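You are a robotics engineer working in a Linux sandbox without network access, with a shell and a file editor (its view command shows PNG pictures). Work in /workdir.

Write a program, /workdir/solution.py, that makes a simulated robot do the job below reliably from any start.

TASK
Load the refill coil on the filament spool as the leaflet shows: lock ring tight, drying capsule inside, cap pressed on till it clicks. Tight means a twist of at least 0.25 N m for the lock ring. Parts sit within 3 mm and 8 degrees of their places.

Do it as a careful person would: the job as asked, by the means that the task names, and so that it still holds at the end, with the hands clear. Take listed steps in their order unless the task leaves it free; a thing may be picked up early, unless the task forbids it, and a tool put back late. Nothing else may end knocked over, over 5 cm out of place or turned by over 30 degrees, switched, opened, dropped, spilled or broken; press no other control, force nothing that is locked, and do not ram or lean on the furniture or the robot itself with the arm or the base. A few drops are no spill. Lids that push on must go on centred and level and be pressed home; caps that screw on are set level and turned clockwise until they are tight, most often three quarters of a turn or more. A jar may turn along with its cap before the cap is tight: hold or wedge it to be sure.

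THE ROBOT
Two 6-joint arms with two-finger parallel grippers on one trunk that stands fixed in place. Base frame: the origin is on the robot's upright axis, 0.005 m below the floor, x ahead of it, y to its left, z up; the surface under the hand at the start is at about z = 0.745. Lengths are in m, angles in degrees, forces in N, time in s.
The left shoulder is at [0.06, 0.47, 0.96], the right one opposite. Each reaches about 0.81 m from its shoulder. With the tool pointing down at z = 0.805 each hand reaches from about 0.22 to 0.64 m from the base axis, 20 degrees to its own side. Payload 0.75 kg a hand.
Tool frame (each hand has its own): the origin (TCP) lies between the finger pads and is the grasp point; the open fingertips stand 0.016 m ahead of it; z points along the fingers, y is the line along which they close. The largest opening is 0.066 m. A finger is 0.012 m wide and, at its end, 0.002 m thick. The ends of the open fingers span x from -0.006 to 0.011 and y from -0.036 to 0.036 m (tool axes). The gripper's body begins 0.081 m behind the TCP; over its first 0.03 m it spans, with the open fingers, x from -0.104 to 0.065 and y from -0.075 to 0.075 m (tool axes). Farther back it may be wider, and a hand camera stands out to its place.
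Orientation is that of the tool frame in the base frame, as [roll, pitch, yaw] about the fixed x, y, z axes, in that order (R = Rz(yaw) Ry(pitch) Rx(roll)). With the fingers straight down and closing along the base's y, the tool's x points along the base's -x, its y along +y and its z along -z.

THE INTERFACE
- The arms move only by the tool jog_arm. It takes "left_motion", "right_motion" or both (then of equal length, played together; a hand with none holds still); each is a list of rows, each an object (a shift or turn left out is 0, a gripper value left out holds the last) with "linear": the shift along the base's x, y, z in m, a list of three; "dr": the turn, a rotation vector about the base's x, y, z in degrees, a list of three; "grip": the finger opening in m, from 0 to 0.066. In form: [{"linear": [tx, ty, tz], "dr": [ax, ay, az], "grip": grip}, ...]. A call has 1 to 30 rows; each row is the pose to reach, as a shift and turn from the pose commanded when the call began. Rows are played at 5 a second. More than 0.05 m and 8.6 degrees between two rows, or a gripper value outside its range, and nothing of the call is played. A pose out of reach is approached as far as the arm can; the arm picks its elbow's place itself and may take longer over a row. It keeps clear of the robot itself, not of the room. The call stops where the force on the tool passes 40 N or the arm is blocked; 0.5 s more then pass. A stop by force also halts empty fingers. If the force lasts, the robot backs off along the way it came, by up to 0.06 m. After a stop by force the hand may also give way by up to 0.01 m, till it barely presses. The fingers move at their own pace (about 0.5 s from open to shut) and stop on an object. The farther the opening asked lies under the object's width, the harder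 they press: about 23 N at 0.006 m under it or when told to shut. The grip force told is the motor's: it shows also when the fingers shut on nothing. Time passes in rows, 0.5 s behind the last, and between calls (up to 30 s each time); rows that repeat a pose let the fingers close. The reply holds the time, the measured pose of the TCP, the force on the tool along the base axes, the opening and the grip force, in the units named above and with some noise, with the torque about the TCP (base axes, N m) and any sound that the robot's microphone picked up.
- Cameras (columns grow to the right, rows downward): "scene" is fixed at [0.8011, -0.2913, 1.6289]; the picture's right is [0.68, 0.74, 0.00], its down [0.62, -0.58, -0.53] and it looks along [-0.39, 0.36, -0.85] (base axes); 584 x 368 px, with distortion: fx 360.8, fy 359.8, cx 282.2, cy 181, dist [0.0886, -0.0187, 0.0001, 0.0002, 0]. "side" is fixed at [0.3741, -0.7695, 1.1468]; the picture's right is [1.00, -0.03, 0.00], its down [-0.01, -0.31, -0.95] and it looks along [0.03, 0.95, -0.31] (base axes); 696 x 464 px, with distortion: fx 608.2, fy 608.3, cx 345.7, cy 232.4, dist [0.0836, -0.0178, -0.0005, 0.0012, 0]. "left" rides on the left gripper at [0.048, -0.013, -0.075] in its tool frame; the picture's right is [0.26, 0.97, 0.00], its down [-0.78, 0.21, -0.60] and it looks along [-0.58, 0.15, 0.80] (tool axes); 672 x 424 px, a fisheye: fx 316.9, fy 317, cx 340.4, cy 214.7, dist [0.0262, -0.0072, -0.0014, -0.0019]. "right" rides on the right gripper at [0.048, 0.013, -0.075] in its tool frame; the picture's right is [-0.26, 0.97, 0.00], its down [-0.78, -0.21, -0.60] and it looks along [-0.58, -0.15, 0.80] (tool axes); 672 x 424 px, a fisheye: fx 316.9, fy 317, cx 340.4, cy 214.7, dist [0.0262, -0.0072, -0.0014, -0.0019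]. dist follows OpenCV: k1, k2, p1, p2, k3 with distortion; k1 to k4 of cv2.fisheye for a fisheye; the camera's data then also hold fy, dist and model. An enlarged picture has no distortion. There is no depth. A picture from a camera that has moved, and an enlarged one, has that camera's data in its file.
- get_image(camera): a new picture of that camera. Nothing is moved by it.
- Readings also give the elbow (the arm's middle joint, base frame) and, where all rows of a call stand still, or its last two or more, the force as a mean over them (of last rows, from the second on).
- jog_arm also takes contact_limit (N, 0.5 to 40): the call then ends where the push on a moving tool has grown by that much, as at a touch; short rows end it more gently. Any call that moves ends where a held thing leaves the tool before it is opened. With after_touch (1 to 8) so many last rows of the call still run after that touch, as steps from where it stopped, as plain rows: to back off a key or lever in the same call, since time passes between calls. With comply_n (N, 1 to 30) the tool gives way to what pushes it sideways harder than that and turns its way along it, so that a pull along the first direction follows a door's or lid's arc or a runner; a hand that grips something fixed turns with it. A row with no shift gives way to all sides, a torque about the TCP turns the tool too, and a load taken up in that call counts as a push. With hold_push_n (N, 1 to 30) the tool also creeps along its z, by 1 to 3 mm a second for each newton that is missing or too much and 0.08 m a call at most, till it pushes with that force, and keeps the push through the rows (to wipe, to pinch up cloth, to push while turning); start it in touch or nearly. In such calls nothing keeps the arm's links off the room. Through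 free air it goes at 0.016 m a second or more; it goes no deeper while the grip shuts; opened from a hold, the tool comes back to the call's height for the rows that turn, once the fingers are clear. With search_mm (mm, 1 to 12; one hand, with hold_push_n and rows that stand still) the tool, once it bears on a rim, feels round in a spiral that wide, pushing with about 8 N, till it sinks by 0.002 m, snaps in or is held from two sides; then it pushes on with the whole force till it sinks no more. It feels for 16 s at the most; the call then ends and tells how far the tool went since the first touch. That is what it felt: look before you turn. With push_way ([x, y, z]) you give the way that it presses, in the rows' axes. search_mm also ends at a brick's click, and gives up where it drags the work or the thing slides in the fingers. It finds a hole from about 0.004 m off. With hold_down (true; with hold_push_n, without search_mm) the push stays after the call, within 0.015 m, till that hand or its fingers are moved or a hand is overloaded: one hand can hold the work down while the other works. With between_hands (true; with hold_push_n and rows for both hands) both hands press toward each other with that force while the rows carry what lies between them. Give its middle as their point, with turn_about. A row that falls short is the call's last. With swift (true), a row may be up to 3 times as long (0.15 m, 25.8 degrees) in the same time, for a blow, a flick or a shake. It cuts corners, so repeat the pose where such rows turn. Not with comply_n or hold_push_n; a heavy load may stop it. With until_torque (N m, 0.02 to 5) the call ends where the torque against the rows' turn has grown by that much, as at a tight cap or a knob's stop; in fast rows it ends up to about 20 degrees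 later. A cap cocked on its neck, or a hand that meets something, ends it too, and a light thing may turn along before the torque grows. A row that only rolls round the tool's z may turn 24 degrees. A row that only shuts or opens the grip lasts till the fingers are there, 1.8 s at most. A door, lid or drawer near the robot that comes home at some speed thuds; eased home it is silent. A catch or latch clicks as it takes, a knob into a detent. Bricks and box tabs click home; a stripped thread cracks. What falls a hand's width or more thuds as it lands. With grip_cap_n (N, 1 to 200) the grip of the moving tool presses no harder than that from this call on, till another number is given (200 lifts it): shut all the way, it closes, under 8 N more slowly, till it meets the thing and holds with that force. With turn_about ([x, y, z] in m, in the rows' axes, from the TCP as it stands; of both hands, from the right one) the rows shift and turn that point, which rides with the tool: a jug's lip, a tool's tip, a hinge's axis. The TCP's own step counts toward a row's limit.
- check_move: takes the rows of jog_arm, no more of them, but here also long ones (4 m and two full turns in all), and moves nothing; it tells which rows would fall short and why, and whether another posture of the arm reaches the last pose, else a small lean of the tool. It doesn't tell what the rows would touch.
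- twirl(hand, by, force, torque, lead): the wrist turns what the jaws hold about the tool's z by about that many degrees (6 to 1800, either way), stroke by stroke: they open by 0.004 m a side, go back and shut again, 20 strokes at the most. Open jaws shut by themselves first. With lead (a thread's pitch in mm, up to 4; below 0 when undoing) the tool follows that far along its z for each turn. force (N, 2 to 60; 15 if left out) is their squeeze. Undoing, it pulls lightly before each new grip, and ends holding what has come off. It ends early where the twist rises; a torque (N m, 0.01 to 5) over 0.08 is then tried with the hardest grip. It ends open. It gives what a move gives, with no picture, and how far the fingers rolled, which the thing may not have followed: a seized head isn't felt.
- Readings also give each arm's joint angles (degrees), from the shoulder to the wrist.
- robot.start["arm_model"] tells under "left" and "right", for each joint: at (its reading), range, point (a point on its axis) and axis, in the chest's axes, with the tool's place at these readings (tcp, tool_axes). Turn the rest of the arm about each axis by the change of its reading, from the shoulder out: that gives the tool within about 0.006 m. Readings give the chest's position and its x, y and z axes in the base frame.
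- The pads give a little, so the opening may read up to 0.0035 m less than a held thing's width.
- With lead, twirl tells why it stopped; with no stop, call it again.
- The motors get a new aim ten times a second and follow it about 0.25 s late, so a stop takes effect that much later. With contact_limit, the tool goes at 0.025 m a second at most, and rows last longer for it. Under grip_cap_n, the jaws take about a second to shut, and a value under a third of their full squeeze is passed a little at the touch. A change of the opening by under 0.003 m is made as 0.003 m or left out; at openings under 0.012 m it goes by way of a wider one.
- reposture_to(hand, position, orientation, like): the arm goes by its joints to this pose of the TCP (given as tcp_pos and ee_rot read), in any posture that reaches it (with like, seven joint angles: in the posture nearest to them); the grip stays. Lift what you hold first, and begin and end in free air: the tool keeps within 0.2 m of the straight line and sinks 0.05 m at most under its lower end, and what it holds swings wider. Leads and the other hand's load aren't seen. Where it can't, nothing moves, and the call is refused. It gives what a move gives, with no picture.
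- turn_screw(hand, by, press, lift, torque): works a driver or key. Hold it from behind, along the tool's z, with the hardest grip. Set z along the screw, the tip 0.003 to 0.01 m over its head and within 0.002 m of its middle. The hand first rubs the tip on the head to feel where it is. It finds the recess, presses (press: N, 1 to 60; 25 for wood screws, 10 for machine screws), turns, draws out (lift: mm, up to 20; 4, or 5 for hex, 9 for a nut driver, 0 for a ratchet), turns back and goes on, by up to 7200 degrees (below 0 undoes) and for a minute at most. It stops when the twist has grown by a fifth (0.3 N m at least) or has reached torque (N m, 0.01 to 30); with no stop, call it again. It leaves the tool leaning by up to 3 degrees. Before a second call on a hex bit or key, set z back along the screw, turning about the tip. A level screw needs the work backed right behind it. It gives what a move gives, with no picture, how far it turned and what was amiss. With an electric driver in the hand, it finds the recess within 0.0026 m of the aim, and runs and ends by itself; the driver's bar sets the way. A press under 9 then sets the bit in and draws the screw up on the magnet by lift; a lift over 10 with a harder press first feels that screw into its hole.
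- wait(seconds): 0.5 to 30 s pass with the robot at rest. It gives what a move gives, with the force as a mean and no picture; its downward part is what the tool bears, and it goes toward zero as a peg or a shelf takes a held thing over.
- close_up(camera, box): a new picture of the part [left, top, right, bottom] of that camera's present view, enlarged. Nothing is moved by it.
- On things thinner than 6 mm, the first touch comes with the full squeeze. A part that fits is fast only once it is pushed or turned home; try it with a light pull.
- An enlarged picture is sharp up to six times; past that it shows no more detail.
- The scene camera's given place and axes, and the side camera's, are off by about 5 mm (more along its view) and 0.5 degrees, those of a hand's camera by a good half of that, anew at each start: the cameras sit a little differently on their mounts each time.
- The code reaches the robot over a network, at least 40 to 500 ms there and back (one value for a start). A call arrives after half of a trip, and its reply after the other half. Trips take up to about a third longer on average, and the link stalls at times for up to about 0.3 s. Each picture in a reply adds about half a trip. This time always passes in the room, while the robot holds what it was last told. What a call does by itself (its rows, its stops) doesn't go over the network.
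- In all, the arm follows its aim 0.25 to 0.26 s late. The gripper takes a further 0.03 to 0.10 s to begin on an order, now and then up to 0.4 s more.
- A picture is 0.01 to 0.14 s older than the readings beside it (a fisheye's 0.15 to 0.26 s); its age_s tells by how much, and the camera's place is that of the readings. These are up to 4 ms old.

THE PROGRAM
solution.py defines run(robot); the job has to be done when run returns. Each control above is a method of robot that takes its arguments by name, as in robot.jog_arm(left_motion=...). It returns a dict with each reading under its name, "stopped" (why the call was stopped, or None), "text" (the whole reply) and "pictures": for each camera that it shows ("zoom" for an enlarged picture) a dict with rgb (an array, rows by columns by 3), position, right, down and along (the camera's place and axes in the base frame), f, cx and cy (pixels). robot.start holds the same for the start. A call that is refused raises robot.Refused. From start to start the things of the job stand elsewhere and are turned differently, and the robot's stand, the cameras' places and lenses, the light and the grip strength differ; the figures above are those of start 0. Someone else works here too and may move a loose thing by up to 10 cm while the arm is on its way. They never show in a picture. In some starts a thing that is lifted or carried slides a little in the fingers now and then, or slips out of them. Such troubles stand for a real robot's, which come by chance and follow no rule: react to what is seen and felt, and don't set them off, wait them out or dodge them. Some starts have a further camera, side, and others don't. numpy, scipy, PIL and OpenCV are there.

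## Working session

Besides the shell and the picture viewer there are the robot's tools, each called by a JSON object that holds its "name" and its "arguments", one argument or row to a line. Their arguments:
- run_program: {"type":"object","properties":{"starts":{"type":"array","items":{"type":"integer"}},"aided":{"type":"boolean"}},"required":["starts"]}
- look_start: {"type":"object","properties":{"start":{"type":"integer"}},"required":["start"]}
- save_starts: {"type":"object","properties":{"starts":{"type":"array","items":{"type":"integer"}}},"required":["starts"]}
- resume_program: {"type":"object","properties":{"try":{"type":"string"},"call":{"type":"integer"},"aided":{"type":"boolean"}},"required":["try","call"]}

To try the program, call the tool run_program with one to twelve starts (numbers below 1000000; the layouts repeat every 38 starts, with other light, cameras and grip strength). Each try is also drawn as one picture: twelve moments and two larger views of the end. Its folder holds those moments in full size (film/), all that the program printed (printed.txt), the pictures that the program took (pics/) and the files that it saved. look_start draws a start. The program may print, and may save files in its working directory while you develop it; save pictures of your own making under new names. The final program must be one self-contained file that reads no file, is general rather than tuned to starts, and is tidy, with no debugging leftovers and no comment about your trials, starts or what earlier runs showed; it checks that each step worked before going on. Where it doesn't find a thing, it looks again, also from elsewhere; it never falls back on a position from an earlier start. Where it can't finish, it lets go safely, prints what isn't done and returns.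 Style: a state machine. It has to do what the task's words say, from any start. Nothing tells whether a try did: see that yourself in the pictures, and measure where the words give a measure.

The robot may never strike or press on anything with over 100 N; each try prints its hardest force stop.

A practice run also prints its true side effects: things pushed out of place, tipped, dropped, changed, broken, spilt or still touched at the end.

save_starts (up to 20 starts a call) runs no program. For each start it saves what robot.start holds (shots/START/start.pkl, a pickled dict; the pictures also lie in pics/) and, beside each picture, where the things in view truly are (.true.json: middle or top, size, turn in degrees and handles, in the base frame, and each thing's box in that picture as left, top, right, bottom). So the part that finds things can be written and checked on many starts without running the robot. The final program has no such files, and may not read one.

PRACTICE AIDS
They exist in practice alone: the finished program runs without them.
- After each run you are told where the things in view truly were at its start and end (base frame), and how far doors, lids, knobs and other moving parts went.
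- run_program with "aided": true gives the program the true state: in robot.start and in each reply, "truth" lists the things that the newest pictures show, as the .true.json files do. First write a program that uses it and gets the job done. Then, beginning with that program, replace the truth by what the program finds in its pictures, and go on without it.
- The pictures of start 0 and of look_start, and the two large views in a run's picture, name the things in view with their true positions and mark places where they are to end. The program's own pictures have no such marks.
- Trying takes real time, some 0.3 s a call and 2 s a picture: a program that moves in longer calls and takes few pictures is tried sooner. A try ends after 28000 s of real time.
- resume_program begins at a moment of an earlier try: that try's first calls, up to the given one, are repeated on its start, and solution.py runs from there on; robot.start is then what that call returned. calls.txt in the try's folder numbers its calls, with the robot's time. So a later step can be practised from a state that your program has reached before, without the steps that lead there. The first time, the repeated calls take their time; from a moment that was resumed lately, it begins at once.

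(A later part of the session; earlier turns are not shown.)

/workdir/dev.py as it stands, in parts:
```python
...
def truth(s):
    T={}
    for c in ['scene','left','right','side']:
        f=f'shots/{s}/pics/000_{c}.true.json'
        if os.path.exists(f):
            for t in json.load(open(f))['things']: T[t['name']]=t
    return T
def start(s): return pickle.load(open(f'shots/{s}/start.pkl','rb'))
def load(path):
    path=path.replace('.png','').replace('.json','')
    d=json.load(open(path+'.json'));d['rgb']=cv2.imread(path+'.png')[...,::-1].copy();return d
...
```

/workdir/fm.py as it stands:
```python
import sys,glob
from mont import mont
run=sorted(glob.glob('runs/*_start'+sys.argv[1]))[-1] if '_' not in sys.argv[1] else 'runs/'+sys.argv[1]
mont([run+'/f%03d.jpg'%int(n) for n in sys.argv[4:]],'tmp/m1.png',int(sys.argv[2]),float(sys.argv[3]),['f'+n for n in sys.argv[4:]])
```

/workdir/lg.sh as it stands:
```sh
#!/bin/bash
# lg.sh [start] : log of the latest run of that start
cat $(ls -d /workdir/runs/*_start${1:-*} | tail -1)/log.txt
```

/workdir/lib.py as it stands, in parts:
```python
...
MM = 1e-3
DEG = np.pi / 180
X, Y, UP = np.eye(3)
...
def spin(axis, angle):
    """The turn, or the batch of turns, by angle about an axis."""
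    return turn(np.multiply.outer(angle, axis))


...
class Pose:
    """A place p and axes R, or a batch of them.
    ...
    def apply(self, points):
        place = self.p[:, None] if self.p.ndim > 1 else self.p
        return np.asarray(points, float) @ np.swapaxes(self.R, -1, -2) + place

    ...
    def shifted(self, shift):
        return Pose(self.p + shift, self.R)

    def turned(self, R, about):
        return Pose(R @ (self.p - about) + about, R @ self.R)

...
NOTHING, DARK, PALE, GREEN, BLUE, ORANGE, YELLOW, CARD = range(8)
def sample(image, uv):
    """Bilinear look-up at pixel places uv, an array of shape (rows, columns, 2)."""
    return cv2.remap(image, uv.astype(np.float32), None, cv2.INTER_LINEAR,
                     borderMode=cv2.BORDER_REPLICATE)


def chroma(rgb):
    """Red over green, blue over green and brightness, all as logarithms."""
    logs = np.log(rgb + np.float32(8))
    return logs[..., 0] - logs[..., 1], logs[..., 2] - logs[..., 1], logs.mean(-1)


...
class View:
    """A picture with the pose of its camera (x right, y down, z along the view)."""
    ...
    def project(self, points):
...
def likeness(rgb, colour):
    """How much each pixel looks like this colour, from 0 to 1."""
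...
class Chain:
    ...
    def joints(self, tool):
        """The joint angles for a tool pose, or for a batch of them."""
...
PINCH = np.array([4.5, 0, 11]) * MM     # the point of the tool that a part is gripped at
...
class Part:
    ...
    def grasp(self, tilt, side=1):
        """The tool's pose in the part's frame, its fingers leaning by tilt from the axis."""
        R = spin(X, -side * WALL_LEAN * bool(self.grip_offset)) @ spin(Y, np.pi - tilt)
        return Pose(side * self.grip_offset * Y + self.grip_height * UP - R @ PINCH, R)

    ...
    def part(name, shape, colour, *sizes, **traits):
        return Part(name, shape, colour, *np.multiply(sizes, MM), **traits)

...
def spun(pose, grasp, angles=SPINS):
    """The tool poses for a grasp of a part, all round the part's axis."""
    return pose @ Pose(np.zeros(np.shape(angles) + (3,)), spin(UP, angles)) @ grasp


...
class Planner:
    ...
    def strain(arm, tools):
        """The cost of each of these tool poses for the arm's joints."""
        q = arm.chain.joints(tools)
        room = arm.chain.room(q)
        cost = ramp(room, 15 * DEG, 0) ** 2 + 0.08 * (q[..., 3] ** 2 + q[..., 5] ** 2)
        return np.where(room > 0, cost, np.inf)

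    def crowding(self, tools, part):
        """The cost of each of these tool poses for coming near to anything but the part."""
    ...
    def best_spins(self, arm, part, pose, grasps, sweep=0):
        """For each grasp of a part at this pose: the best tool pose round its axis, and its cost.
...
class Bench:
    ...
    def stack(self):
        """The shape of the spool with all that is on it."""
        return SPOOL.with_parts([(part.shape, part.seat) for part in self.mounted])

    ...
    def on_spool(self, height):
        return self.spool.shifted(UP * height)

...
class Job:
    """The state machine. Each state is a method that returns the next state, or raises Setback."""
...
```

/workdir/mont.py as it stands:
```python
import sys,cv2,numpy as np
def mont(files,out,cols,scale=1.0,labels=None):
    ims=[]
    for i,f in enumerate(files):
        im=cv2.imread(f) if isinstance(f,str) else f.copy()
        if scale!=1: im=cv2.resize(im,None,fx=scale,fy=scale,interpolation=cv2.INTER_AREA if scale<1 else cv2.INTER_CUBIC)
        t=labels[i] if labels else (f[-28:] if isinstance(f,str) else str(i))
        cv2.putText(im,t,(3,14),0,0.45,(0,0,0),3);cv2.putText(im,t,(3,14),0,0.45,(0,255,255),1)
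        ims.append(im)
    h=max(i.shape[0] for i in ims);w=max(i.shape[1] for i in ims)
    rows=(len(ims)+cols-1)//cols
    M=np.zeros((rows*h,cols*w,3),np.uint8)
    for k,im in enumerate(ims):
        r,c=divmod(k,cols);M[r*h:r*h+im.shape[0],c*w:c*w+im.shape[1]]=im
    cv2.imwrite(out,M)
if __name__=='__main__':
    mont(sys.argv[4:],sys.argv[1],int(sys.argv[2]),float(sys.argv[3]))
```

```bash
cd /workdir && python3 fm.py 11 3 0.6 41 42 43 44 46 47; ./lg.sh 16 | cut -c1-200 | grep -v "^.*spool sup\|fingers\|calib\|stack\|stem support" | sed -n 1,50p
```

```text
  0 ## survey
 60 ## next_part
 60 ## locate
 67   f033 search refill coil sup 0.43 n 216 err 3.24/0.26 p [528.04 149.37 764.45] lean [0.29 0.22] T [0.527, 0.152, 0.778] 0 165.0
 67   f034 search refill coil sup 0.91 n 572 err 0.34/0.08 p [515.82 149.71 757.51] lean [0.24 0.21] T [0.527, 0.152, 0.778] 0 165.0
 67   f035 search refill coil sup 0.95 n 360 err 1.59/0.13 p [517.65 154.49 759.48] lean [-0.   -0.09] T [0.527, 0.152, 0.778] 0 165.0
 70   f036 search spool flange sup 0.72 n 507 err 2.00/0.13 p [ 511.77 -314.49  768.12] lean [ 0.04 -0.02] T [0.514, -0.308, 0.77] 0 -169.0
 70   f037 search spool flange sup 0.63 n 376 err 2.46/0.10 p [ 507.93 -313.57  757.02] lean [-0.1   0.44] T [0.514, -0.308, 0.77] 0 -169.0
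 70   f038 search spool flange sup 0.73 n 540 err 0.35/0.10 p [ 504.66 -304.71  758.2 ] lean [ 0.06 -0.18] T [0.514, -0.308, 0.77] 0 -169.0
 72   f039 search lock ring sup 0.84 n 176 err 4.53/0.40 p [ 404.5  -144.08  764.64] lean [ 0.18 -0.14] T [0.404, -0.142, 0.765] 0 6.0
 72   f040 search lock ring sup 0.98 n 236 err 1.00/0.26 p [ 395.86 -139.13  758.32] lean [ 0.16 -0.13] T [0.404, -0.142, 0.765] 0 6.0
 74   f041 search drying capsule sup 0.39 n 53 err 6.81/0.82 p [426.84 -79.49 765.35] lean [9.13 3.68] T [0.426, -0.086, 0.792] 0 -68.0
 74   f042 search drying capsule sup 0.93 n 177 err 1.67/0.40 p [417.32 -81.42 757.34] lean [-0.07 -0.08] T [0.426, -0.086, 0.792] 0 -68.0
 75   f043 search stem cap sup 0.98 n 144 err 4.06/0.50 p [ 310.04 -215.58  760.22] lean [-18.35   0.71] T [0.305, -0.217, 0.768] 19 11.0
 75 ## plan
 75 == refill coil left cost 1.256 tilt 43.235 [-17.95  46.56  80.53 -57.83  45.06  73.44] from [515.82 149.71 757.51] [0. 0. 1.]
 75 ## approach
 77   f044 refill coil sup 0.86 n 479 err 0.14/0.08 p [1.06 2.66 4.21] lean [0.2 0.1] T [0.527, 0.152, 0.778] 0 165.0
 77 ## grip
 79   f045 refill coil sup 0.87 n 493 err 0.08/0.06 p [ 0.22 -0.13 -0.42] lean [0.17 0.15] T [0.527, 0.152, 0.778] 0 165.0
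 81   f046 refill coil sup 0.94 n 371 err 0.13/0.10 p [ 0.12 -0.23 -0.18] lean [0.28 0.18] T [0.527, 0.152, 0.778] 0 165.0
 83    width 39.4 off [-1.17  0.05 -0.15]
 83 ## lift
 85   f047 refill coil sup 0.85 n 264 err 0.12/0.14 p [-5.7  -4.29  7.21] lean [8.83 7.24] T [0.522, 0.154, 0.878] 11 164.0
 85 ## carry
 85 #### SETBACK the refill coil cannot be set down as it is held
 85 ## recover
 85 ## lift
 87   f048 refill coil sup 0.83 n 256 err 0.12/0.14 p [0.09 0.32 0.24] lean [9.05 7.03] T [0.522, 0.155, 0.879] 11 164.0
 87 ## carry
 87 #### SETBACK the refill coil cannot be set down as it is held
 87 ## recover
 87 ## lift
 89   f049 refill coil sup 0.85 n 258 err 0.12/0.14 p [-0.31 -0.35 -0.08] lean [8.8  6.48] T [0.522, 0.157, 0.88] 11 164.0
 89 ## carry
 89 #### SETBACK the refill coil cannot be set down as it is held
 89 ## recover
 89 ## lift
 91   f050 refill coil sup 0.87 n 263 err 0.12/0.14 p [0.19 0.07 0.07] lean [8.67 5.95] T [0.522, 0.158, 0.879] 10 164.0
 91 ## carry
 91 #### SETBACK the refill coil cannot be set down as it is held
 91 ## recover
 91 ## lift
 93   f051 refill coil sup 0.88 n 268 err 0.12/0.14 p [-0.09 -0.02  0.12] lean [8.64 5.43] T [0.521, 0.16, 0.877] 10 164.0
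 93 ## carry
 93 #### SETBACK the refill coil cannot be set down as it is held
 93 ## recover
 93 ## lift
 95   f052 refill coil sup 0.87 n 269 err 0.12/0.13 p [ 0.29 -0.1  -0.29] lean [8.56 5.18] T [0.521, 0.161, 0.877] 10 164.0
 95 ## carry
```

View /workdir/tmp/m1.png

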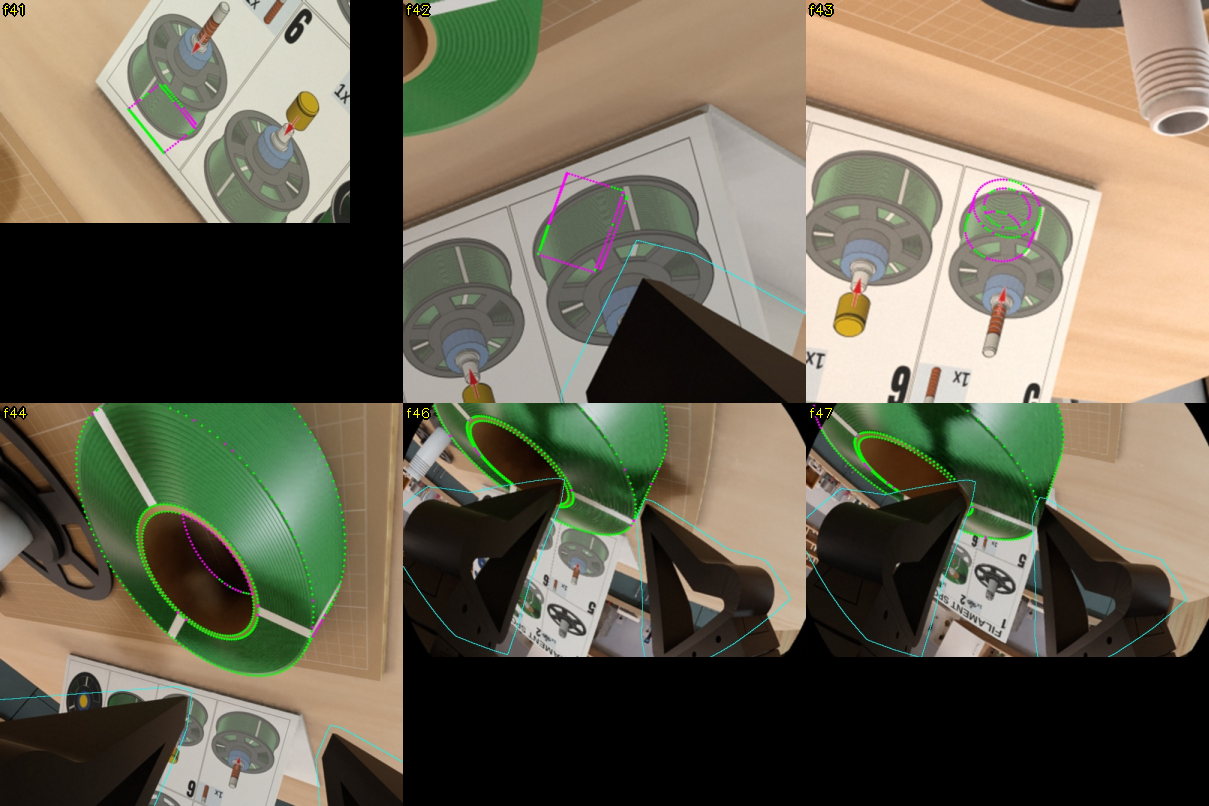

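```bash
cd /workdir && for d in runs/01[678]*; do echo -n "$(basename $d) "; grep -m1 "== refill" $d/log.txt | cut -c19-52 | tr '\n' ' '; grep -m1 "width" $d/log.txt | cut -c5-20| tr '\n' ' '; grep -A1 -m1 "## lift" $d/log.txt | tail -1 | sed 's/.*p \[/[/' ; done; cat dev.py | head -60; cat t_search.py; ls shots | tr '\n' ' '; python3 - <<'E'
import pickle
s=pickle.load(open('/workdir/shots/0/start.pkl','rb'))
print([ (j.get('range')) for j in s['arm_model']['left']['joints']] if 'joints' in s['arm_model']['left'] else s['arm_model']['left'])
E
```

```text
016_start0  left cost 0.169 tilt 23.27 [-30.7    width 37.4 of [-0.8   6.44  4.02] lean [-1.95 -0.55] T [0.443, 0.362, 0.872] 2 -8.0
016_start23  left cost 0.171 tilt 26.658 [-15.    width 37.4 of [ 1.44 -3.83  3.86] lean [-0.13  5.84] T [0.489, 0.238, 0.87] 6 -175.0
017_start1  left cost 0.129 tilt 26.658 [ -9.    width 40.3 of [ 1.17 -4.28  3.65] lean [-0.47  5.52] T [0.533, 0.286, 0.868] 5 -119.0
017_start2  left cost 0.357 tilt 26.658 [-40.    width 39.5 of [3.39 1.52 2.85] lean [-2.31 -2.14] T [0.506, 0.225, 0.864] 3 -136.0
017_start3  left cost 0.139 tilt 26.658 [ -8.    width 38.8 of [-0.31 -4.66  4.52] lean [0.86 5.69] T [0.56, 0.299, 0.865] 5 -121.0
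017_start4  left cost 0.209 tilt 23.27 [ -9.8    width 38.1 of [ 0.43 -6.47  6.86] lean [0.72 8.58] T [0.407, 0.284, 0.872] 9 -49.0
017_start5  left cost 0.263 tilt 23.27 [-42.     width 38.9 of [3.66 2.93 5.07] lean [-4.09 -6.38] T [0.375, 0.357, 0.872] 8 -173.0
017_start6  left cost 0.186 tilt 23.27 [-17.1    width 38.4 of [ 1.83 -3.46  3.18] lean [0.02 4.14] T [0.446, 0.246, 0.863] 4 -89.0
018_start10  left cost 0.148 tilt 23.27 [-36.9    width 39.4 of [ 0.93 -3.13  3.48] lean [-0.1   5.35] T [0.416, 0.243, 0.863] 5 -32.0
018_start11  left cost 1.409 tilt 43.235 [-20.    width 40.9 of [-2.76 -3.05  3.36] lean [2.53 5.02] T [0.587, 0.153, 0.869] 5 40.0
018_start12  left cost 0.219 tilt 23.27 [  4.8    width 38.4 of [-0.24 -2.59  3.03] lean [-0.41  4.56] T [0.427, 0.375, 0.865] 4 40.0
018_start13  left cost 0.13 tilt 30.464 [-32.9    width 39.1 of [2.2  2.91 3.89] lean [-3.92 -5.75] T [0.56, 0.263, 0.876] 7 -125.0
018_start14  left cost 0.387 tilt 30.464 [-11.    width 38.0 of [ 0.6  -6.02  5.29] lean [0.73 8.66] T [0.553, 0.249, 0.865] 9 104.0
018_start15  left cost 0.133 tilt 23.27 [-10.8    width 40.3 of [-0.91 -2.48  2.51] lean [0.52 3.87] T [0.499, 0.279, 0.862] 4 -11.0
018_start16  left cost 1.256 tilt 43.235 [-17.    width 39.4 of [-5.7  -4.29  7.21] lean [8.83 7.24] T [0.522, 0.154, 0.878] 11 164.0
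018_start7  left cost 0.176 tilt 23.27 [-10.7    width 38.4 of [ 0.59 -4.25  4.7 ] lean [1.05 6.17] T [0.432, 0.281, 0.866] 6 46.0
018_start8  left cost 0.933 tilt 38.825 [-15.    width 40.6 of [-0.81  0.21 -0.23] lean [ 0.69 -0.34] T [0.626, 0.201, 0.858] 1 177.0
018_start9  left cost 0.284 tilt 30.464 [ -8.    width 35.5 of [-0.91 -7.    8.21] lean [ 0.2  10.91] T [0.525, 0.283, 0.877] 11 24.0
import json,pickle,numpy as np,cv2,glob,os
from mont import mont
def truth(s):
    T={}
    for c in ['scene','left','right','side']:
        f=f'shots/{s}/pics/000_{c}.true.json'
        if os.path.exists(f):
            for t in json.load(open(f))['things']: T[t['name']]=t
    return T
def start(s): return pickle.load(open(f'shots/{s}/start.pkl','rb'))
def load(path):
    path=path.replace('.png','').replace('.json','')
    d=json.load(open(path+'.json'));d['rgb']=cv2.imread(path+'.png')[...,::-1].copy();return d
np.set_printoptions(precision=2,suppress=True,linewidth=200)
def draw(view,f,im=None,k=0):
    if im is None:
        im=np.clip(view.rgb[...,::-1],0,255).astype(np.uint8).copy()
        e=cv2.morphologyEx(view.clear,cv2.MORPH_GRADIENT,np.ones((2,2),np.uint8));im[e>0]=(255,255,0)
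    if not hasattr(f,'debug'): return im
    probes,found,off,pred=f.debug
    if k>=len(probes): return im
    a=sum(p.count for p in probes[:k]);p=probes[k]
    for uv,ac,ok,m in zip(p.uv,p.across,found[a:],pred[a:]):
        cv2.circle(im,tuple(np.round((uv+ac*m)*8).astype(int)),10,(0,255,0) if ok else (255,0,255),-1,cv2.LINE_AA,3)
    return im
def dims(sh,fits,anchors=()):
    V=np.unique(np.vstack(sh.outlines)[:,:2],axis=0);rs=np.unique(V[:,0]);zs=np.unique(V[:,1]);nd=len(rs)+len(zs)
    n=nd+6*len(fits);H=np.zeros((n,n));b=np.zeros(n)
    for k,f in enumerate(fits):
        probes,found,off,pred=f.debug;p=probes[0];L=f.pose.local(p.points)*1e3;r=np.hypot(L[:,0],L[:,1])
        ri=abs(r[:,None]-rs).argmin(1);zi=abs(L[:,2,None]-zs).argmin(1)
        out=np.c_[L[:,:2]/r[:,None],0*r]@f.pose.R.T
        J=np.zeros((len(r),n));i=np.arange(len(r))
        J[i,ri]=(p.slopes[:,:3]*out).sum(1)*1e-3;J[i,len(rs)+zi]=p.slopes[:,:3]@f.pose.axis*1e-3
        J[:,nd+6*k:nd+6*k+6]=p.slopes*1e-3
        w=p.strength.max(1)*(p.strength.max(1)>.3)/(1+((off-pred)/2)**2)
        H+=(J.T*w)@J;b+=(J.T*w)@off
    pr=np.r_[np.full(nd,1/.3**2),np.full(n-nd,1e-5)]
    for kind,val in anchors: pr[abs(rs-val).argmin() if kind=='r' else len(rs)+abs(zs-val).argmin()]=1e6
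    C=np.linalg.inv(H+np.diag(pr));x=C@b;s=np.sqrt(np.diag(C))
    print('r',' '.join('%.1f>%.2f(%.2f)'%(a,a+d,e) for a,d,e in zip(rs,x,s)))
    print('z',' '.join('%.1f>%.2f(%.2f)'%(a,a+d,e) for a,d,e in zip(zs,x[len(rs):],s[len(rs):])))
from lib import *
from dev import *
import time
items=[('spool half',SPOOL,DARK)]+[(p.name,p.shape,p.colour) for p in parts_in_order()]
for s in range(28):
    T=truth(s);v=View(start(s)['pictures']['scene']);out=[];t0=time.time()
    for n,sh,c in items:
        P=likely_places([v],sh,c,0.75)
        if n not in T: out.append('--');continue
        d=norm((P-T[n]['centre'])[:,:2]) if len(P) else np.array([1.])
        k=d.argmin();out.append('%s %d/%d %2.0f'%(n.split()[-1],k,len(P),d[k]/MM) if d[k]<.04 else '%s MISS/%d'%(n.split()[-1],len(P)))
    print(s,' | '.join(out),'%.1fs'%(time.time()-t0))
0 1 10 11 12 13 14 15 16 17 18 19 2 20 21 22 23 24 25 26 27 3 4 5 6 7 8 9 {'at': [49.62, 2.74, 0.0, 82.88, 0.11, 95.39, 49.45], 'range': [[-175.0, 175.0], [-104.0, 70.0], [0.0, 0.0], [2.0, 178.0], [-175.0, 175.0], [-105.0, 126.0], [-175.0, 175.0]], 'point': [[0.06, 0.47, -0.048], [0.06, 0.47, 0.0], [0.06, 0.47, 0.0], [0.1078, 0.4138, 0.2968], [0.237, 0.2619, 0.3121], [0.3016, 0.1859, 0.3197], [0.3002, 0.1872, 0.215]], 'axis': [[0.0, 0.0, -1.0], [0.7618, 0.6478, 0.0], [0.0, 0.0, 0.0], [0.7618, 0.6478, 0.0], [-0.6459, 0.7596, -0.0764], [0.7619, 0.6477, -0.002], [0.0129, -0.0121, 0.9998]], 'slides': [False, False, False, False, False, False, False], 'tcp': [0.2991, 0.1883, 0.12], 'tool_axes': [[-0.9999, 0.0024, 0.0121], [0.0025, 0.9999, 0.0121], [-0.0121, 0.0121, -0.9999]]}
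```

```bash
cd /workdir && ./lg.sh 9 | grep -n "capsule" | cut -c1-170; python3 fm.py 9 3 0.6 121 122 123 124 125 126
```

```text
60: 76   f042 search drying capsule sup 0.15 n 20 err 6.49/1.39 p [449.45 119.19 749.24] lean [-1.03 -6.57] T [0.446, 0.131, 0.787] 0 -88.0
61: 76   f043 search drying capsule sup 0.55 n 118 err 2.66/0.49 p [443.88 123.69 764.88] lean [-1.05  3.29] T [0.446, 0.131, 0.787] 0 -88.0
387:435 == drying capsule left cost 0.347 tilt 30.0 [-36.13  26.31 105.09 -39.71  23.12  59.42] from [443.88 123.69 764.88] [-0.02  0.06  1.  ]
389:437   f121 drying capsule sup 0.47 n 125 err 0.74/0.29 p [-1.06  7.44  3.86] lean [-1.67  2.41] T [0.447, 0.131, 0.787] 0 -88.0
391:439   f122 drying capsule sup 0.38 n 149 err 0.26/0.15 p [-0.2   0.17 -0.75] lean [-1.07  1.39] T [0.447, 0.131, 0.787] 0 -88.0
392:439 #### SETBACK the drying capsule is not where it was
396:449   f124 search drying capsule sup 0.17 n 23 err 6.81/4.62 p [443.37 110.21 755.48] lean [15.93 -4.59] T [0.447, 0.131, 0.787] 0 -88.0
397:449   f125 search drying capsule sup 0.79 n 165 err 1.70/0.35 p [446.35 118.24 754.59] lean [-4.32 14.26] T [0.447, 0.131, 0.787] 0 -88.0
399:449 == drying capsule left cost 0.69 tilt 30.0 [ -48.61   27.5   107.28   53.62   23.4  -105.55] from [446.35 118.24 754.59] [-0.08  0.25  0.97]
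401:452   f126 drying capsule sup 0.75 n 204 err 0.40/0.41 p [-4.78 13.68 -2.79] lean [-0.33  0.13] T [0.447, 0.131, 0.787] 0 -88.0
403:452 == drying capsule left cost 0.294 tilt 30.0 [-36.84  27.61 104.5  -31.84  23.03  51.38] from [441.58 131.92 751.8 ] [-0.01  0.    1.  ]
405:455   f127 drying capsule sup 0.72 n 194 err 0.41/0.44 p [-0.05  0.6  -0.57] lean [-0.02  0.09] T [0.447, 0.131, 0.787] 0 -88.0
407:457   f128 drying capsule sup 0.70 n 285 err 0.12/0.10 p [ 0.06  0.07 -0.2 ] lean [ 0.12 -0.12] T [0.447, 0.131, 0.787] 0 -88.0
408:459   f129 drying capsule sup 0.72 n 268 err 0.11/0.13 p [ 1.23 -0.98 -0.21] lean [-1.01  0.93] T [0.447, 0.131, 0.787] 0 -88.0
411:463   f130 drying capsule sup 0.82 n 219 err 0.14/0.10 p [-0.91  1.53 -0.05] lean [ 1.3  -0.06] T [0.447, 0.131, 0.886] 1 -88.0
413:465   f131 drying capsule sup 0.79 n 210 err 0.16/0.11 p [ 0.21 -0.    0.26] lean [-0.21 -0.45] T [0.575, 0.032, 0.892] 1 -68.0
434:485   f133 drying capsule sup 0.64 n 45 err 1.37/0.94 p [1.73 1.55 0.  ] lean [-1.46 -1.25] T [0.575, 0.03, 0.817] 1 -67.0
437:489   f134 drying capsule sup 0.71 n 141 err 0.32/0.32 p [-1.93 -0.33  0.89] lean [ 0.19 -0.08] T [0.575, 0.031, 0.817] 0 -67.0
439:490    OFF drying capsule [ 1.09 -0.31 -0.96] 0.201
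```

View /workdir/tmp/m1.png

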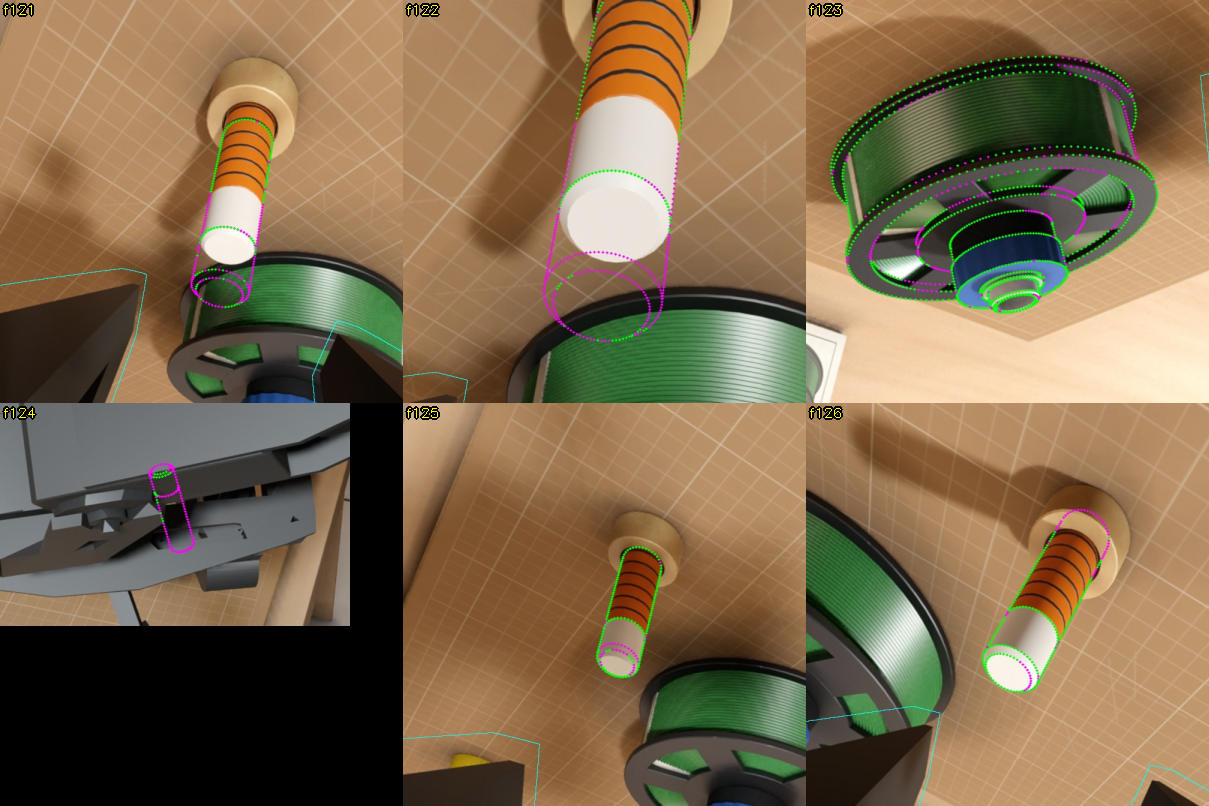

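```bash
cd /workdir && cat > t_col.py <<'E'
from lib import *
from dev import *
import sys
out={}
for s in range(28):
    for c in ('scene','left','right'):
        f=f'shots/{s}/pics/000_{c}.true.json'
        v=View(start(s)['pictures'][c])
        for t in json.load(open(f))['things']:
            if t['name']=='stem cap' and t.get('box'):
                l,tp,r,b=[int(x) for x in t['box']]
                px=v.rgb[max(tp,0):b,max(l,0):r].reshape(-1,3)
                if len(px)<60: continue
                red,blue,li=chroma(px);k=np.argsort(blue+red)[:int(len(px)*.45)]
                out.setdefault(c,[]).append((np.median(red[k]),np.median(blue[k]),np.median(li[k]),s))
for c,a in out.items():
    a=np.array(a);print(c,len(a));print(np.percentile(a[:,:3],[0,10,50,90,100],axis=0).T); print(a[np.argsort(-a[:,1])[:4]])
E
python3 t_col.py; ls runs/018_start11/pics | sed -n 30,42p; python3 -c "
import json;print(json.load(open('/workdir/shots/11/pics/000_scene.true.json'))['things'])"
```

```text
scene 28
[[ 0.08  0.08  0.13  0.25  0.31]
 [-1.56 -1.44 -1.28 -0.91 -0.74]
 [ 4.23  4.34  4.78  5.06  5.1 ]]
[[ 0.1  -0.74  5.08 18.  ]
 [ 0.15 -0.89  4.82 26.  ]
 [ 0.1  -0.9   5.1   3.  ]
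 [ 0.08 -0.91  4.96 21.  ]]
left 28
[[ 0.    0.04  0.1   0.17  0.23]
 [-1.28 -1.11 -0.79 -0.48 -0.22]
 [ 3.88  4.81  5.04  5.25  5.4 ]]
[[ 0.14 -0.22  3.88 19.  ]
 [ 0.18 -0.23  5.05 10.  ]
 [ 0.22 -0.43  4.8  23.  ]
 [ 0.   -0.5   5.4   2.  ]]
right 27
[[ 0.01  0.04  0.12  0.2   0.28]
 [-0.97 -0.79 -0.61 -0.29 -0.26]
 [ 4.69  4.85  5.21  5.34  5.41]]
[[ 0.16 -0.26  5.1   5.  ]
 [ 0.19 -0.27  5.24  6.  ]
 [ 0.21 -0.27  5.21 16.  ]
 [ 0.18 -0.3   4.72 15.  ]]
025_zoom.png
026_zoom.json
026_zoom.png
029_left.json
029_left.png
030_zoom.json
030_zoom.png
031_zoom.json
031_zoom.png
033_left.json
033_left.png
035_left.json
035_left.png
[{'name': 'refill coil', 'centre': [0.591, 0.153, 0.77], 'size': [0.141, 0.139, 0.041], 'yaw': 43.0, 'tilt': 0, 'foot_top_z': [0.749, 0.79], 'box': [267, 126, 329, 177]}, {'name': 'spool flange', 'centre': [0.607, -0.262, 0.761], 'size': [0.152, 0.15, 0.024], 'yaw': 80.0, 'tilt': 0, 'foot_top_z': [0.749, 0.773], 'box': [336, 261, 428, 340]}, {'name': 'drying capsule', 'centre': [0.439, 0.051, 0.783], 'size': [0.018, 0.018, 0.068], 'yaw': -85.0, 'tilt': 0, 'foot_top_z': [0.749, 0.817], 'box': [238, 173, 247, 198]}, {'name': 'lock ring', 'centre': [0.444, -0.069, 0.756], 'size': [0.054, 0.054, 0.014], 'yaw': -85.0, 'tilt': 0, 'foot_top_z': [0.749, 0.763], 'box': [246, 225, 274, 251]}, {'name': 'stem cap', 'centre': [0.372, -0.236, 0.76], 'size': [0.036, 0.036, 0.027], 'yaw': -103.0, 'tilt': 20, 'foot_top_z': [0.74, 0.781], 'box': [230, 305, 256, 332]}, {'name': 'work board', 'centre': [0.538, -0.051, 0.752], 'size': [0.58, 0.34, 0.022], 'yaw': -85.0, 'tilt': 0, 'foot_top_z': [0.741, 0.763], 'box': [186, 127, 467, 373]}, {'name': 'spool half', 'centre': [0.582, -0.048, 0.791], 'size': [0.152, 0.15, 0.084], 'yaw': -85.0, 'tilt': 0, 'foot_top_z': [0.749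, 0.834], 'box': [286, 183, 362, 246]}]
```

```bash
cd /workdir && cat > t_col2.py <<'E'
from lib import *
from dev import *
for s in range(28):
    T=truth(s);b=T['work board'];sp=np.array(T['spool half']['centre']);c=np.array(T['drying capsule']['centre']) if 'drying capsule' in T else sp
    R=spin(UP,(b['yaw']+90)*DEG)
    print(s,b['size'][2],b['yaw'],((c-sp)@R)[:2]/MM,end=' | ' if s%3!=2 else '\n')
print()
run='runs/018_start11/pics/'
ims=[]
for f in sorted(glob.glob(run+'*.png')):
    n=int(os.path.basename(f)[:3])
    if 58<=n<=60 or 73<=n<=75:
        v=View(load(f));red,blue,_=chroma(v.rgb);L=likeness(v.rgb,YELLOW)
        k=L>.3;print(f[-14:],k.sum(),np.percentile(red[k],[5,50,95]) if k.any() else '',np.percentile(blue[k],[5,50,95]) if k.any() else '')
        if n<=60:
            cv2.imwrite('tmp/y%d.png'%n,np.vstack([v.rgb[...,::-1],np.repeat(L[...,None]*255,3,2)]).astype(np.uint8));ims.append('tmp/y%d.png'%n)
mont(ims,'tmp/m1.png',3,.7,['']*3)
E
python3 t_col2.py
```

```text
0 0.022 -85.0 [-134.82  111.17] | 1 0.022 -87.0 [-120.06   59.36] | 2 0.022 -95.0 [-100.94  109.62]
3 0.022 -94.0 [-131.06  -75.33] | 4 0.022 -86.0 [-104.04   60.4 ] | 5 0.022 -83.0 [-144.01   57.98]
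6 0.022 -86.0 [-129.04  -39.09] | 7 0.022 -93.0 [-116.63    8.91] | 8 0.022 -96.0 [-135.18  109.47]
9 0.022 -88.0 [-134.25  109.75] | 10 0.022 -87.0 [-135.47  109.24] | 11 0.022 -85.0 [-133.83  111.09]
12 0.022 -88.0 [-95.24 109.39] | 13 0.022 -96.0 [-94.83 117.73] | 14 0.022 -85.0 [-114.26   82.27]
15 0.022 -89.0 [-129.86   66.28] | 16 0.022 -92.0 [-110.49   12.15] | 17 0.022 -96.0 [-122.05   51.52]
18 0.022 -94.0 [-112.62   62.3 ] | 19 0.022 -89.0 [-123.5    87.17] | 20 0.022 -96.0 [-111.47  103.92]
21 0.022 -87.0 [-143.02   41.54] | 22 0.022 -95.0 [-100.52   47.42] | 23 0.022 -87.0 [-120.06   78.39]
24 0.022 -96.0 [-100.28   35.71] | 25 0.022 -86.0 [-132.78   79.46] | 26 0.022 -87.0 [-133.78   84.12]
27 0.022 -92.0 [-107.3   121.33] | 
/058_right.png 7956 [-0.14 -0.05  0.2 ] [-1.09 -0.29 -0.16]
s/059_zoom.png 0  
s/073_left.png 2179 [-0.14 -0.07  0.21] [-1.07 -0.23 -0.12]
/074_right.png 3187 [-0.13 -0.04  0.28] [-1.44 -0.31 -0.12]
s/075_zoom.png 5148 [-0.15 -0.09  0.05] [-0.56 -0.36 -0.21]
```

View /workdir/tmp/m1.png

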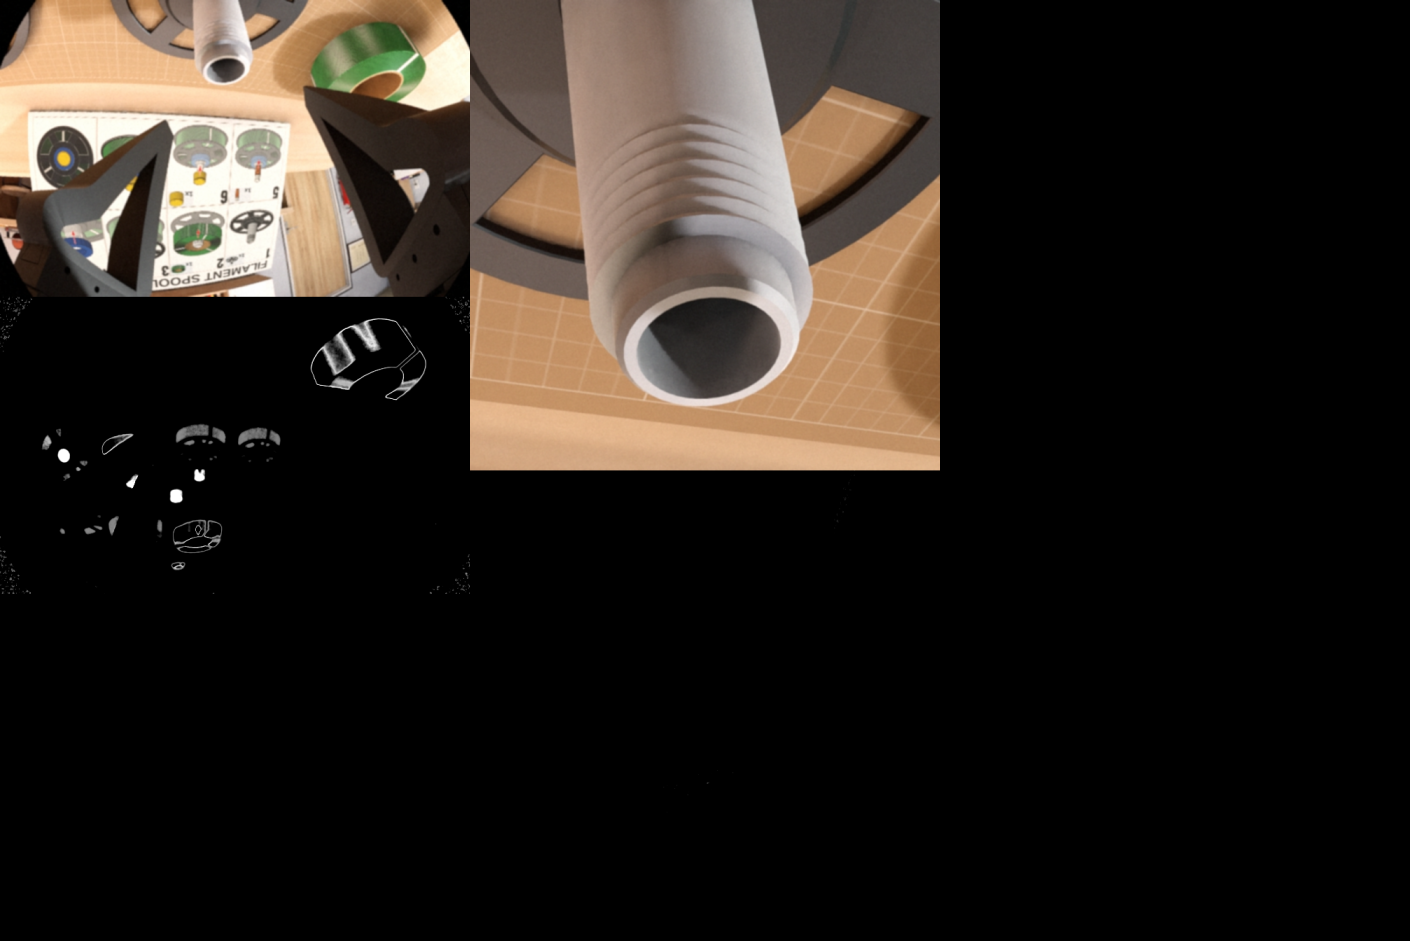

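```bash
cd /workdir && cat > t_col3.py <<'E'
from lib import *
from dev import *
ims=[]
for s in (1,2,3,4,5,6,7,12,13,16,20,27):
    T=truth(s);v=View(start(s)['pictures']['scene']);sp=np.array(T['spool half']['centre'])
    g=np.stack(np.meshgrid(sp[0]+np.arange(.02,-.24,-.001),sp[1]+np.arange(.22,-.14,-.001),[sp[2]-.03],indexing='ij'),-1)[:,:,0]
    cv2.imwrite('tmp/y%d.png'%s,sample(v.rgb,v.project(g))[...,::-1].astype(np.uint8));ims.append('tmp/y%d.png'%s)
mont(ims,'tmp/m1.png',4,.8,[i[5:-4] for i in ims])
E
python3 t_col3.py
```

```text
(no output)
```

View /workdir/tmp/m1.png

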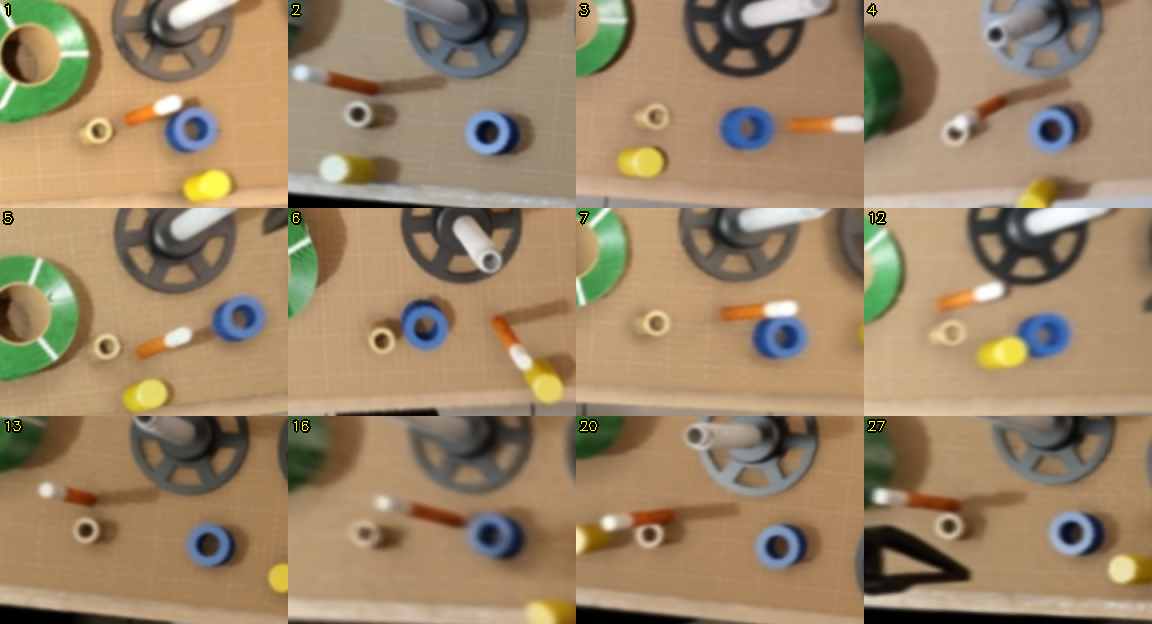

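```bash
cd /workdir && cat > fake.py <<'E'
from lib import *
from dev import *
class FakeRobot:
    class Refused(Exception): pass
    def __init__(s,n): s.start=start(n)
def world(n):
    job=Job(FakeRobot(n));b=job.bench;T=truth(n)
    sp=T['spool half'];b.level=sp['foot_top_z'][0];b.spool=Pose([*sp['centre'][:2],b.level]);b.home=b.spool.p
    for p in b.parts:
        if p.name in T: p.pose=Pose([*T[p.name]['centre'][:2],b.level])
    return job,b,job.planner
E
cat > t_plan.py <<'E'
from fake import *
for n in (11,16):
    job,b,pl=world(n);part=b.parts[0];arm=b.arms[0]
    for side in (1,-1):
      for tilt in (30,40,50,60,70):
        g=part.grasp(tilt*DEG,side);row=['%.2f'%pl.best_spins(arm,part,part.pose,[g])[0][0],'|']
        for sag in (0,6,12):
            gs=g.turned(spin(X,-side*sag*DEG),g.apply(PINCH))
            c,t=pl.best_spins(arm,part,b.on_spool(part.seat),[gs]);row.append('%.2f %s'%(c[0],np.round(arm.chain.joints(t[0])/DEG)[1:] if np.isfinite(c[0]) else ''))
            if not np.isfinite(c[0]):
                tools=spun(b.on_spool(part.seat),gs);ok=np.isfinite(pl.strain(arm,tools));row.append('(reach %d lifted %d crowd %d)'%(ok.sum(),(ok&np.isfinite(pl.strain(arm,tools.shifted(UP*.1)))).sum(),np.isfinite(pl.crowding(tools,part)).sum()))
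        print(n,side,tilt,*row)
E
python3 t_plan.py
```

```text
11 1 30 0.05 | inf  (reach 0 lifted 0 crowd 36) 0.95 [ 61.  48.   9.  33. -55.] 0.65 [ 59.  54.   1.  25. -51.]
11 1 40 0.23 | 0.86 [ 61.  51.  21.  27. -56.] 0.66 [ 60.  56.  14.  20. -53.] 0.74 [ 59.  59.   1.  14. -43.]
11 1 50 0.56 | 0.86 [ 62.  55. -20.  12.  -1.] 0.92 [ 62.  56. -45.  12.  20.] 1.11 [ 62.  56. -65.  14.  37.]
11 1 60 1.08 | 1.94 [  61.   63.   95.   25. -131.] 2.25 [  60.   66.  106.   22. -146.] 2.45 [  61.   64.   99.   31. -151.]
11 1 70 inf | inf  (reach 0 lifted 0 crowd 28) inf  (reach 0 lifted 0 crowd 0) inf  (reach 0 lifted 0 crowd 0)
11 -1 30 0.06 | inf  (reach 0 lifted 0 crowd 36) 0.94 [61. 48. -9. 33. 56.] 0.65 [59. 55. -2. 25. 52.]
11 -1 40 0.30 | 0.86 [ 61.  51. -22.  27.  57.] 0.66 [ 59.  56. -15.  20.  54.] 0.75 [59. 60. -3. 13. 46.]
11 -1 50 0.80 | 0.96 [62. 55. 18. 11.  3.] 1.19 [ 62.  56.  44.  12. -19.] 1.71 [ 62.  57.  65.  14. -36.]
11 -1 60 1.59 | 2.53 [ 64.  57. 101.  11. -86.] inf  (reach 2 lifted 2 crowd 31) inf  (reach 2 lifted 1 crowd 29)
11 -1 70 inf | inf  (reach 0 lifted 0 crowd 28) inf  (reach 0 lifted 0 crowd 0) inf  (reach 0 lifted 0 crowd 0)
16 1 30 0.12 | inf  (reach 0 lifted 0 crowd 33) 1.30 [ 63.  44.  15.  38. -65.] 0.80 [ 60.  51.  11.  28. -65.]
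16 1 40 0.34 | 1.16 [ 63.  45.  11.  29. -42.] 0.84 [ 60.  52.  24.  25. -67.] 0.69 [ 59.  57.  20.  17. -66.]
16 1 50 0.57 | 0.80 [ 62.  54.   8.  13. -32.] 1.13 [  60.   58.   63.   21. -105.] 1.29 [  59.   62.   74.   16. -121.]
16 1 60 0.95 | 1.73 [  61.   61.   95.   19. -127.] 1.88 [  62.   61.   92.   28. -135.] 2.14 [  61.   63.  102.   26. -150.]
16 1 70 inf | 5.50 [  64.   62.  118.   30. -150.] inf  (reach 0 lifted 0 crowd 0) inf  (reach 0 lifted 0 crowd 0)
16 -1 30 0.12 | inf  (reach 0 lifted 0 crowd 33) 1.84 [ 64.  42. -24.  43.  82.] 1.21 [ 60.  51. -26.  32.  87.]
16 -1 40 0.34 | inf  (reach 2 lifted 2 crowd 29) 1.74 [ 63.  46. -43.  41. 100.] 1.35 [ 60.  54. -50.  33. 111.]
16 -1 50 0.56 | 2.73 [ 64.  49. -57.  38. 102.] 2.87 [ 62.  54. -63.  32. 113.] 1.95 [ 63.  52. -67.  39. 127.]
16 -1 60 0.94 | inf  (reach 2 lifted 2 crowd 27) inf  (reach 2 lifted 2 crowd 23) 2.54 [ 63.  58. -88.  36. 142.]
16 -1 70 inf | inf  (reach 1 lifted 1 crowd 24) inf  (reach 0 lifted 0 crowd 0) inf  (reach 0 lifted 0 crowd 0)
```

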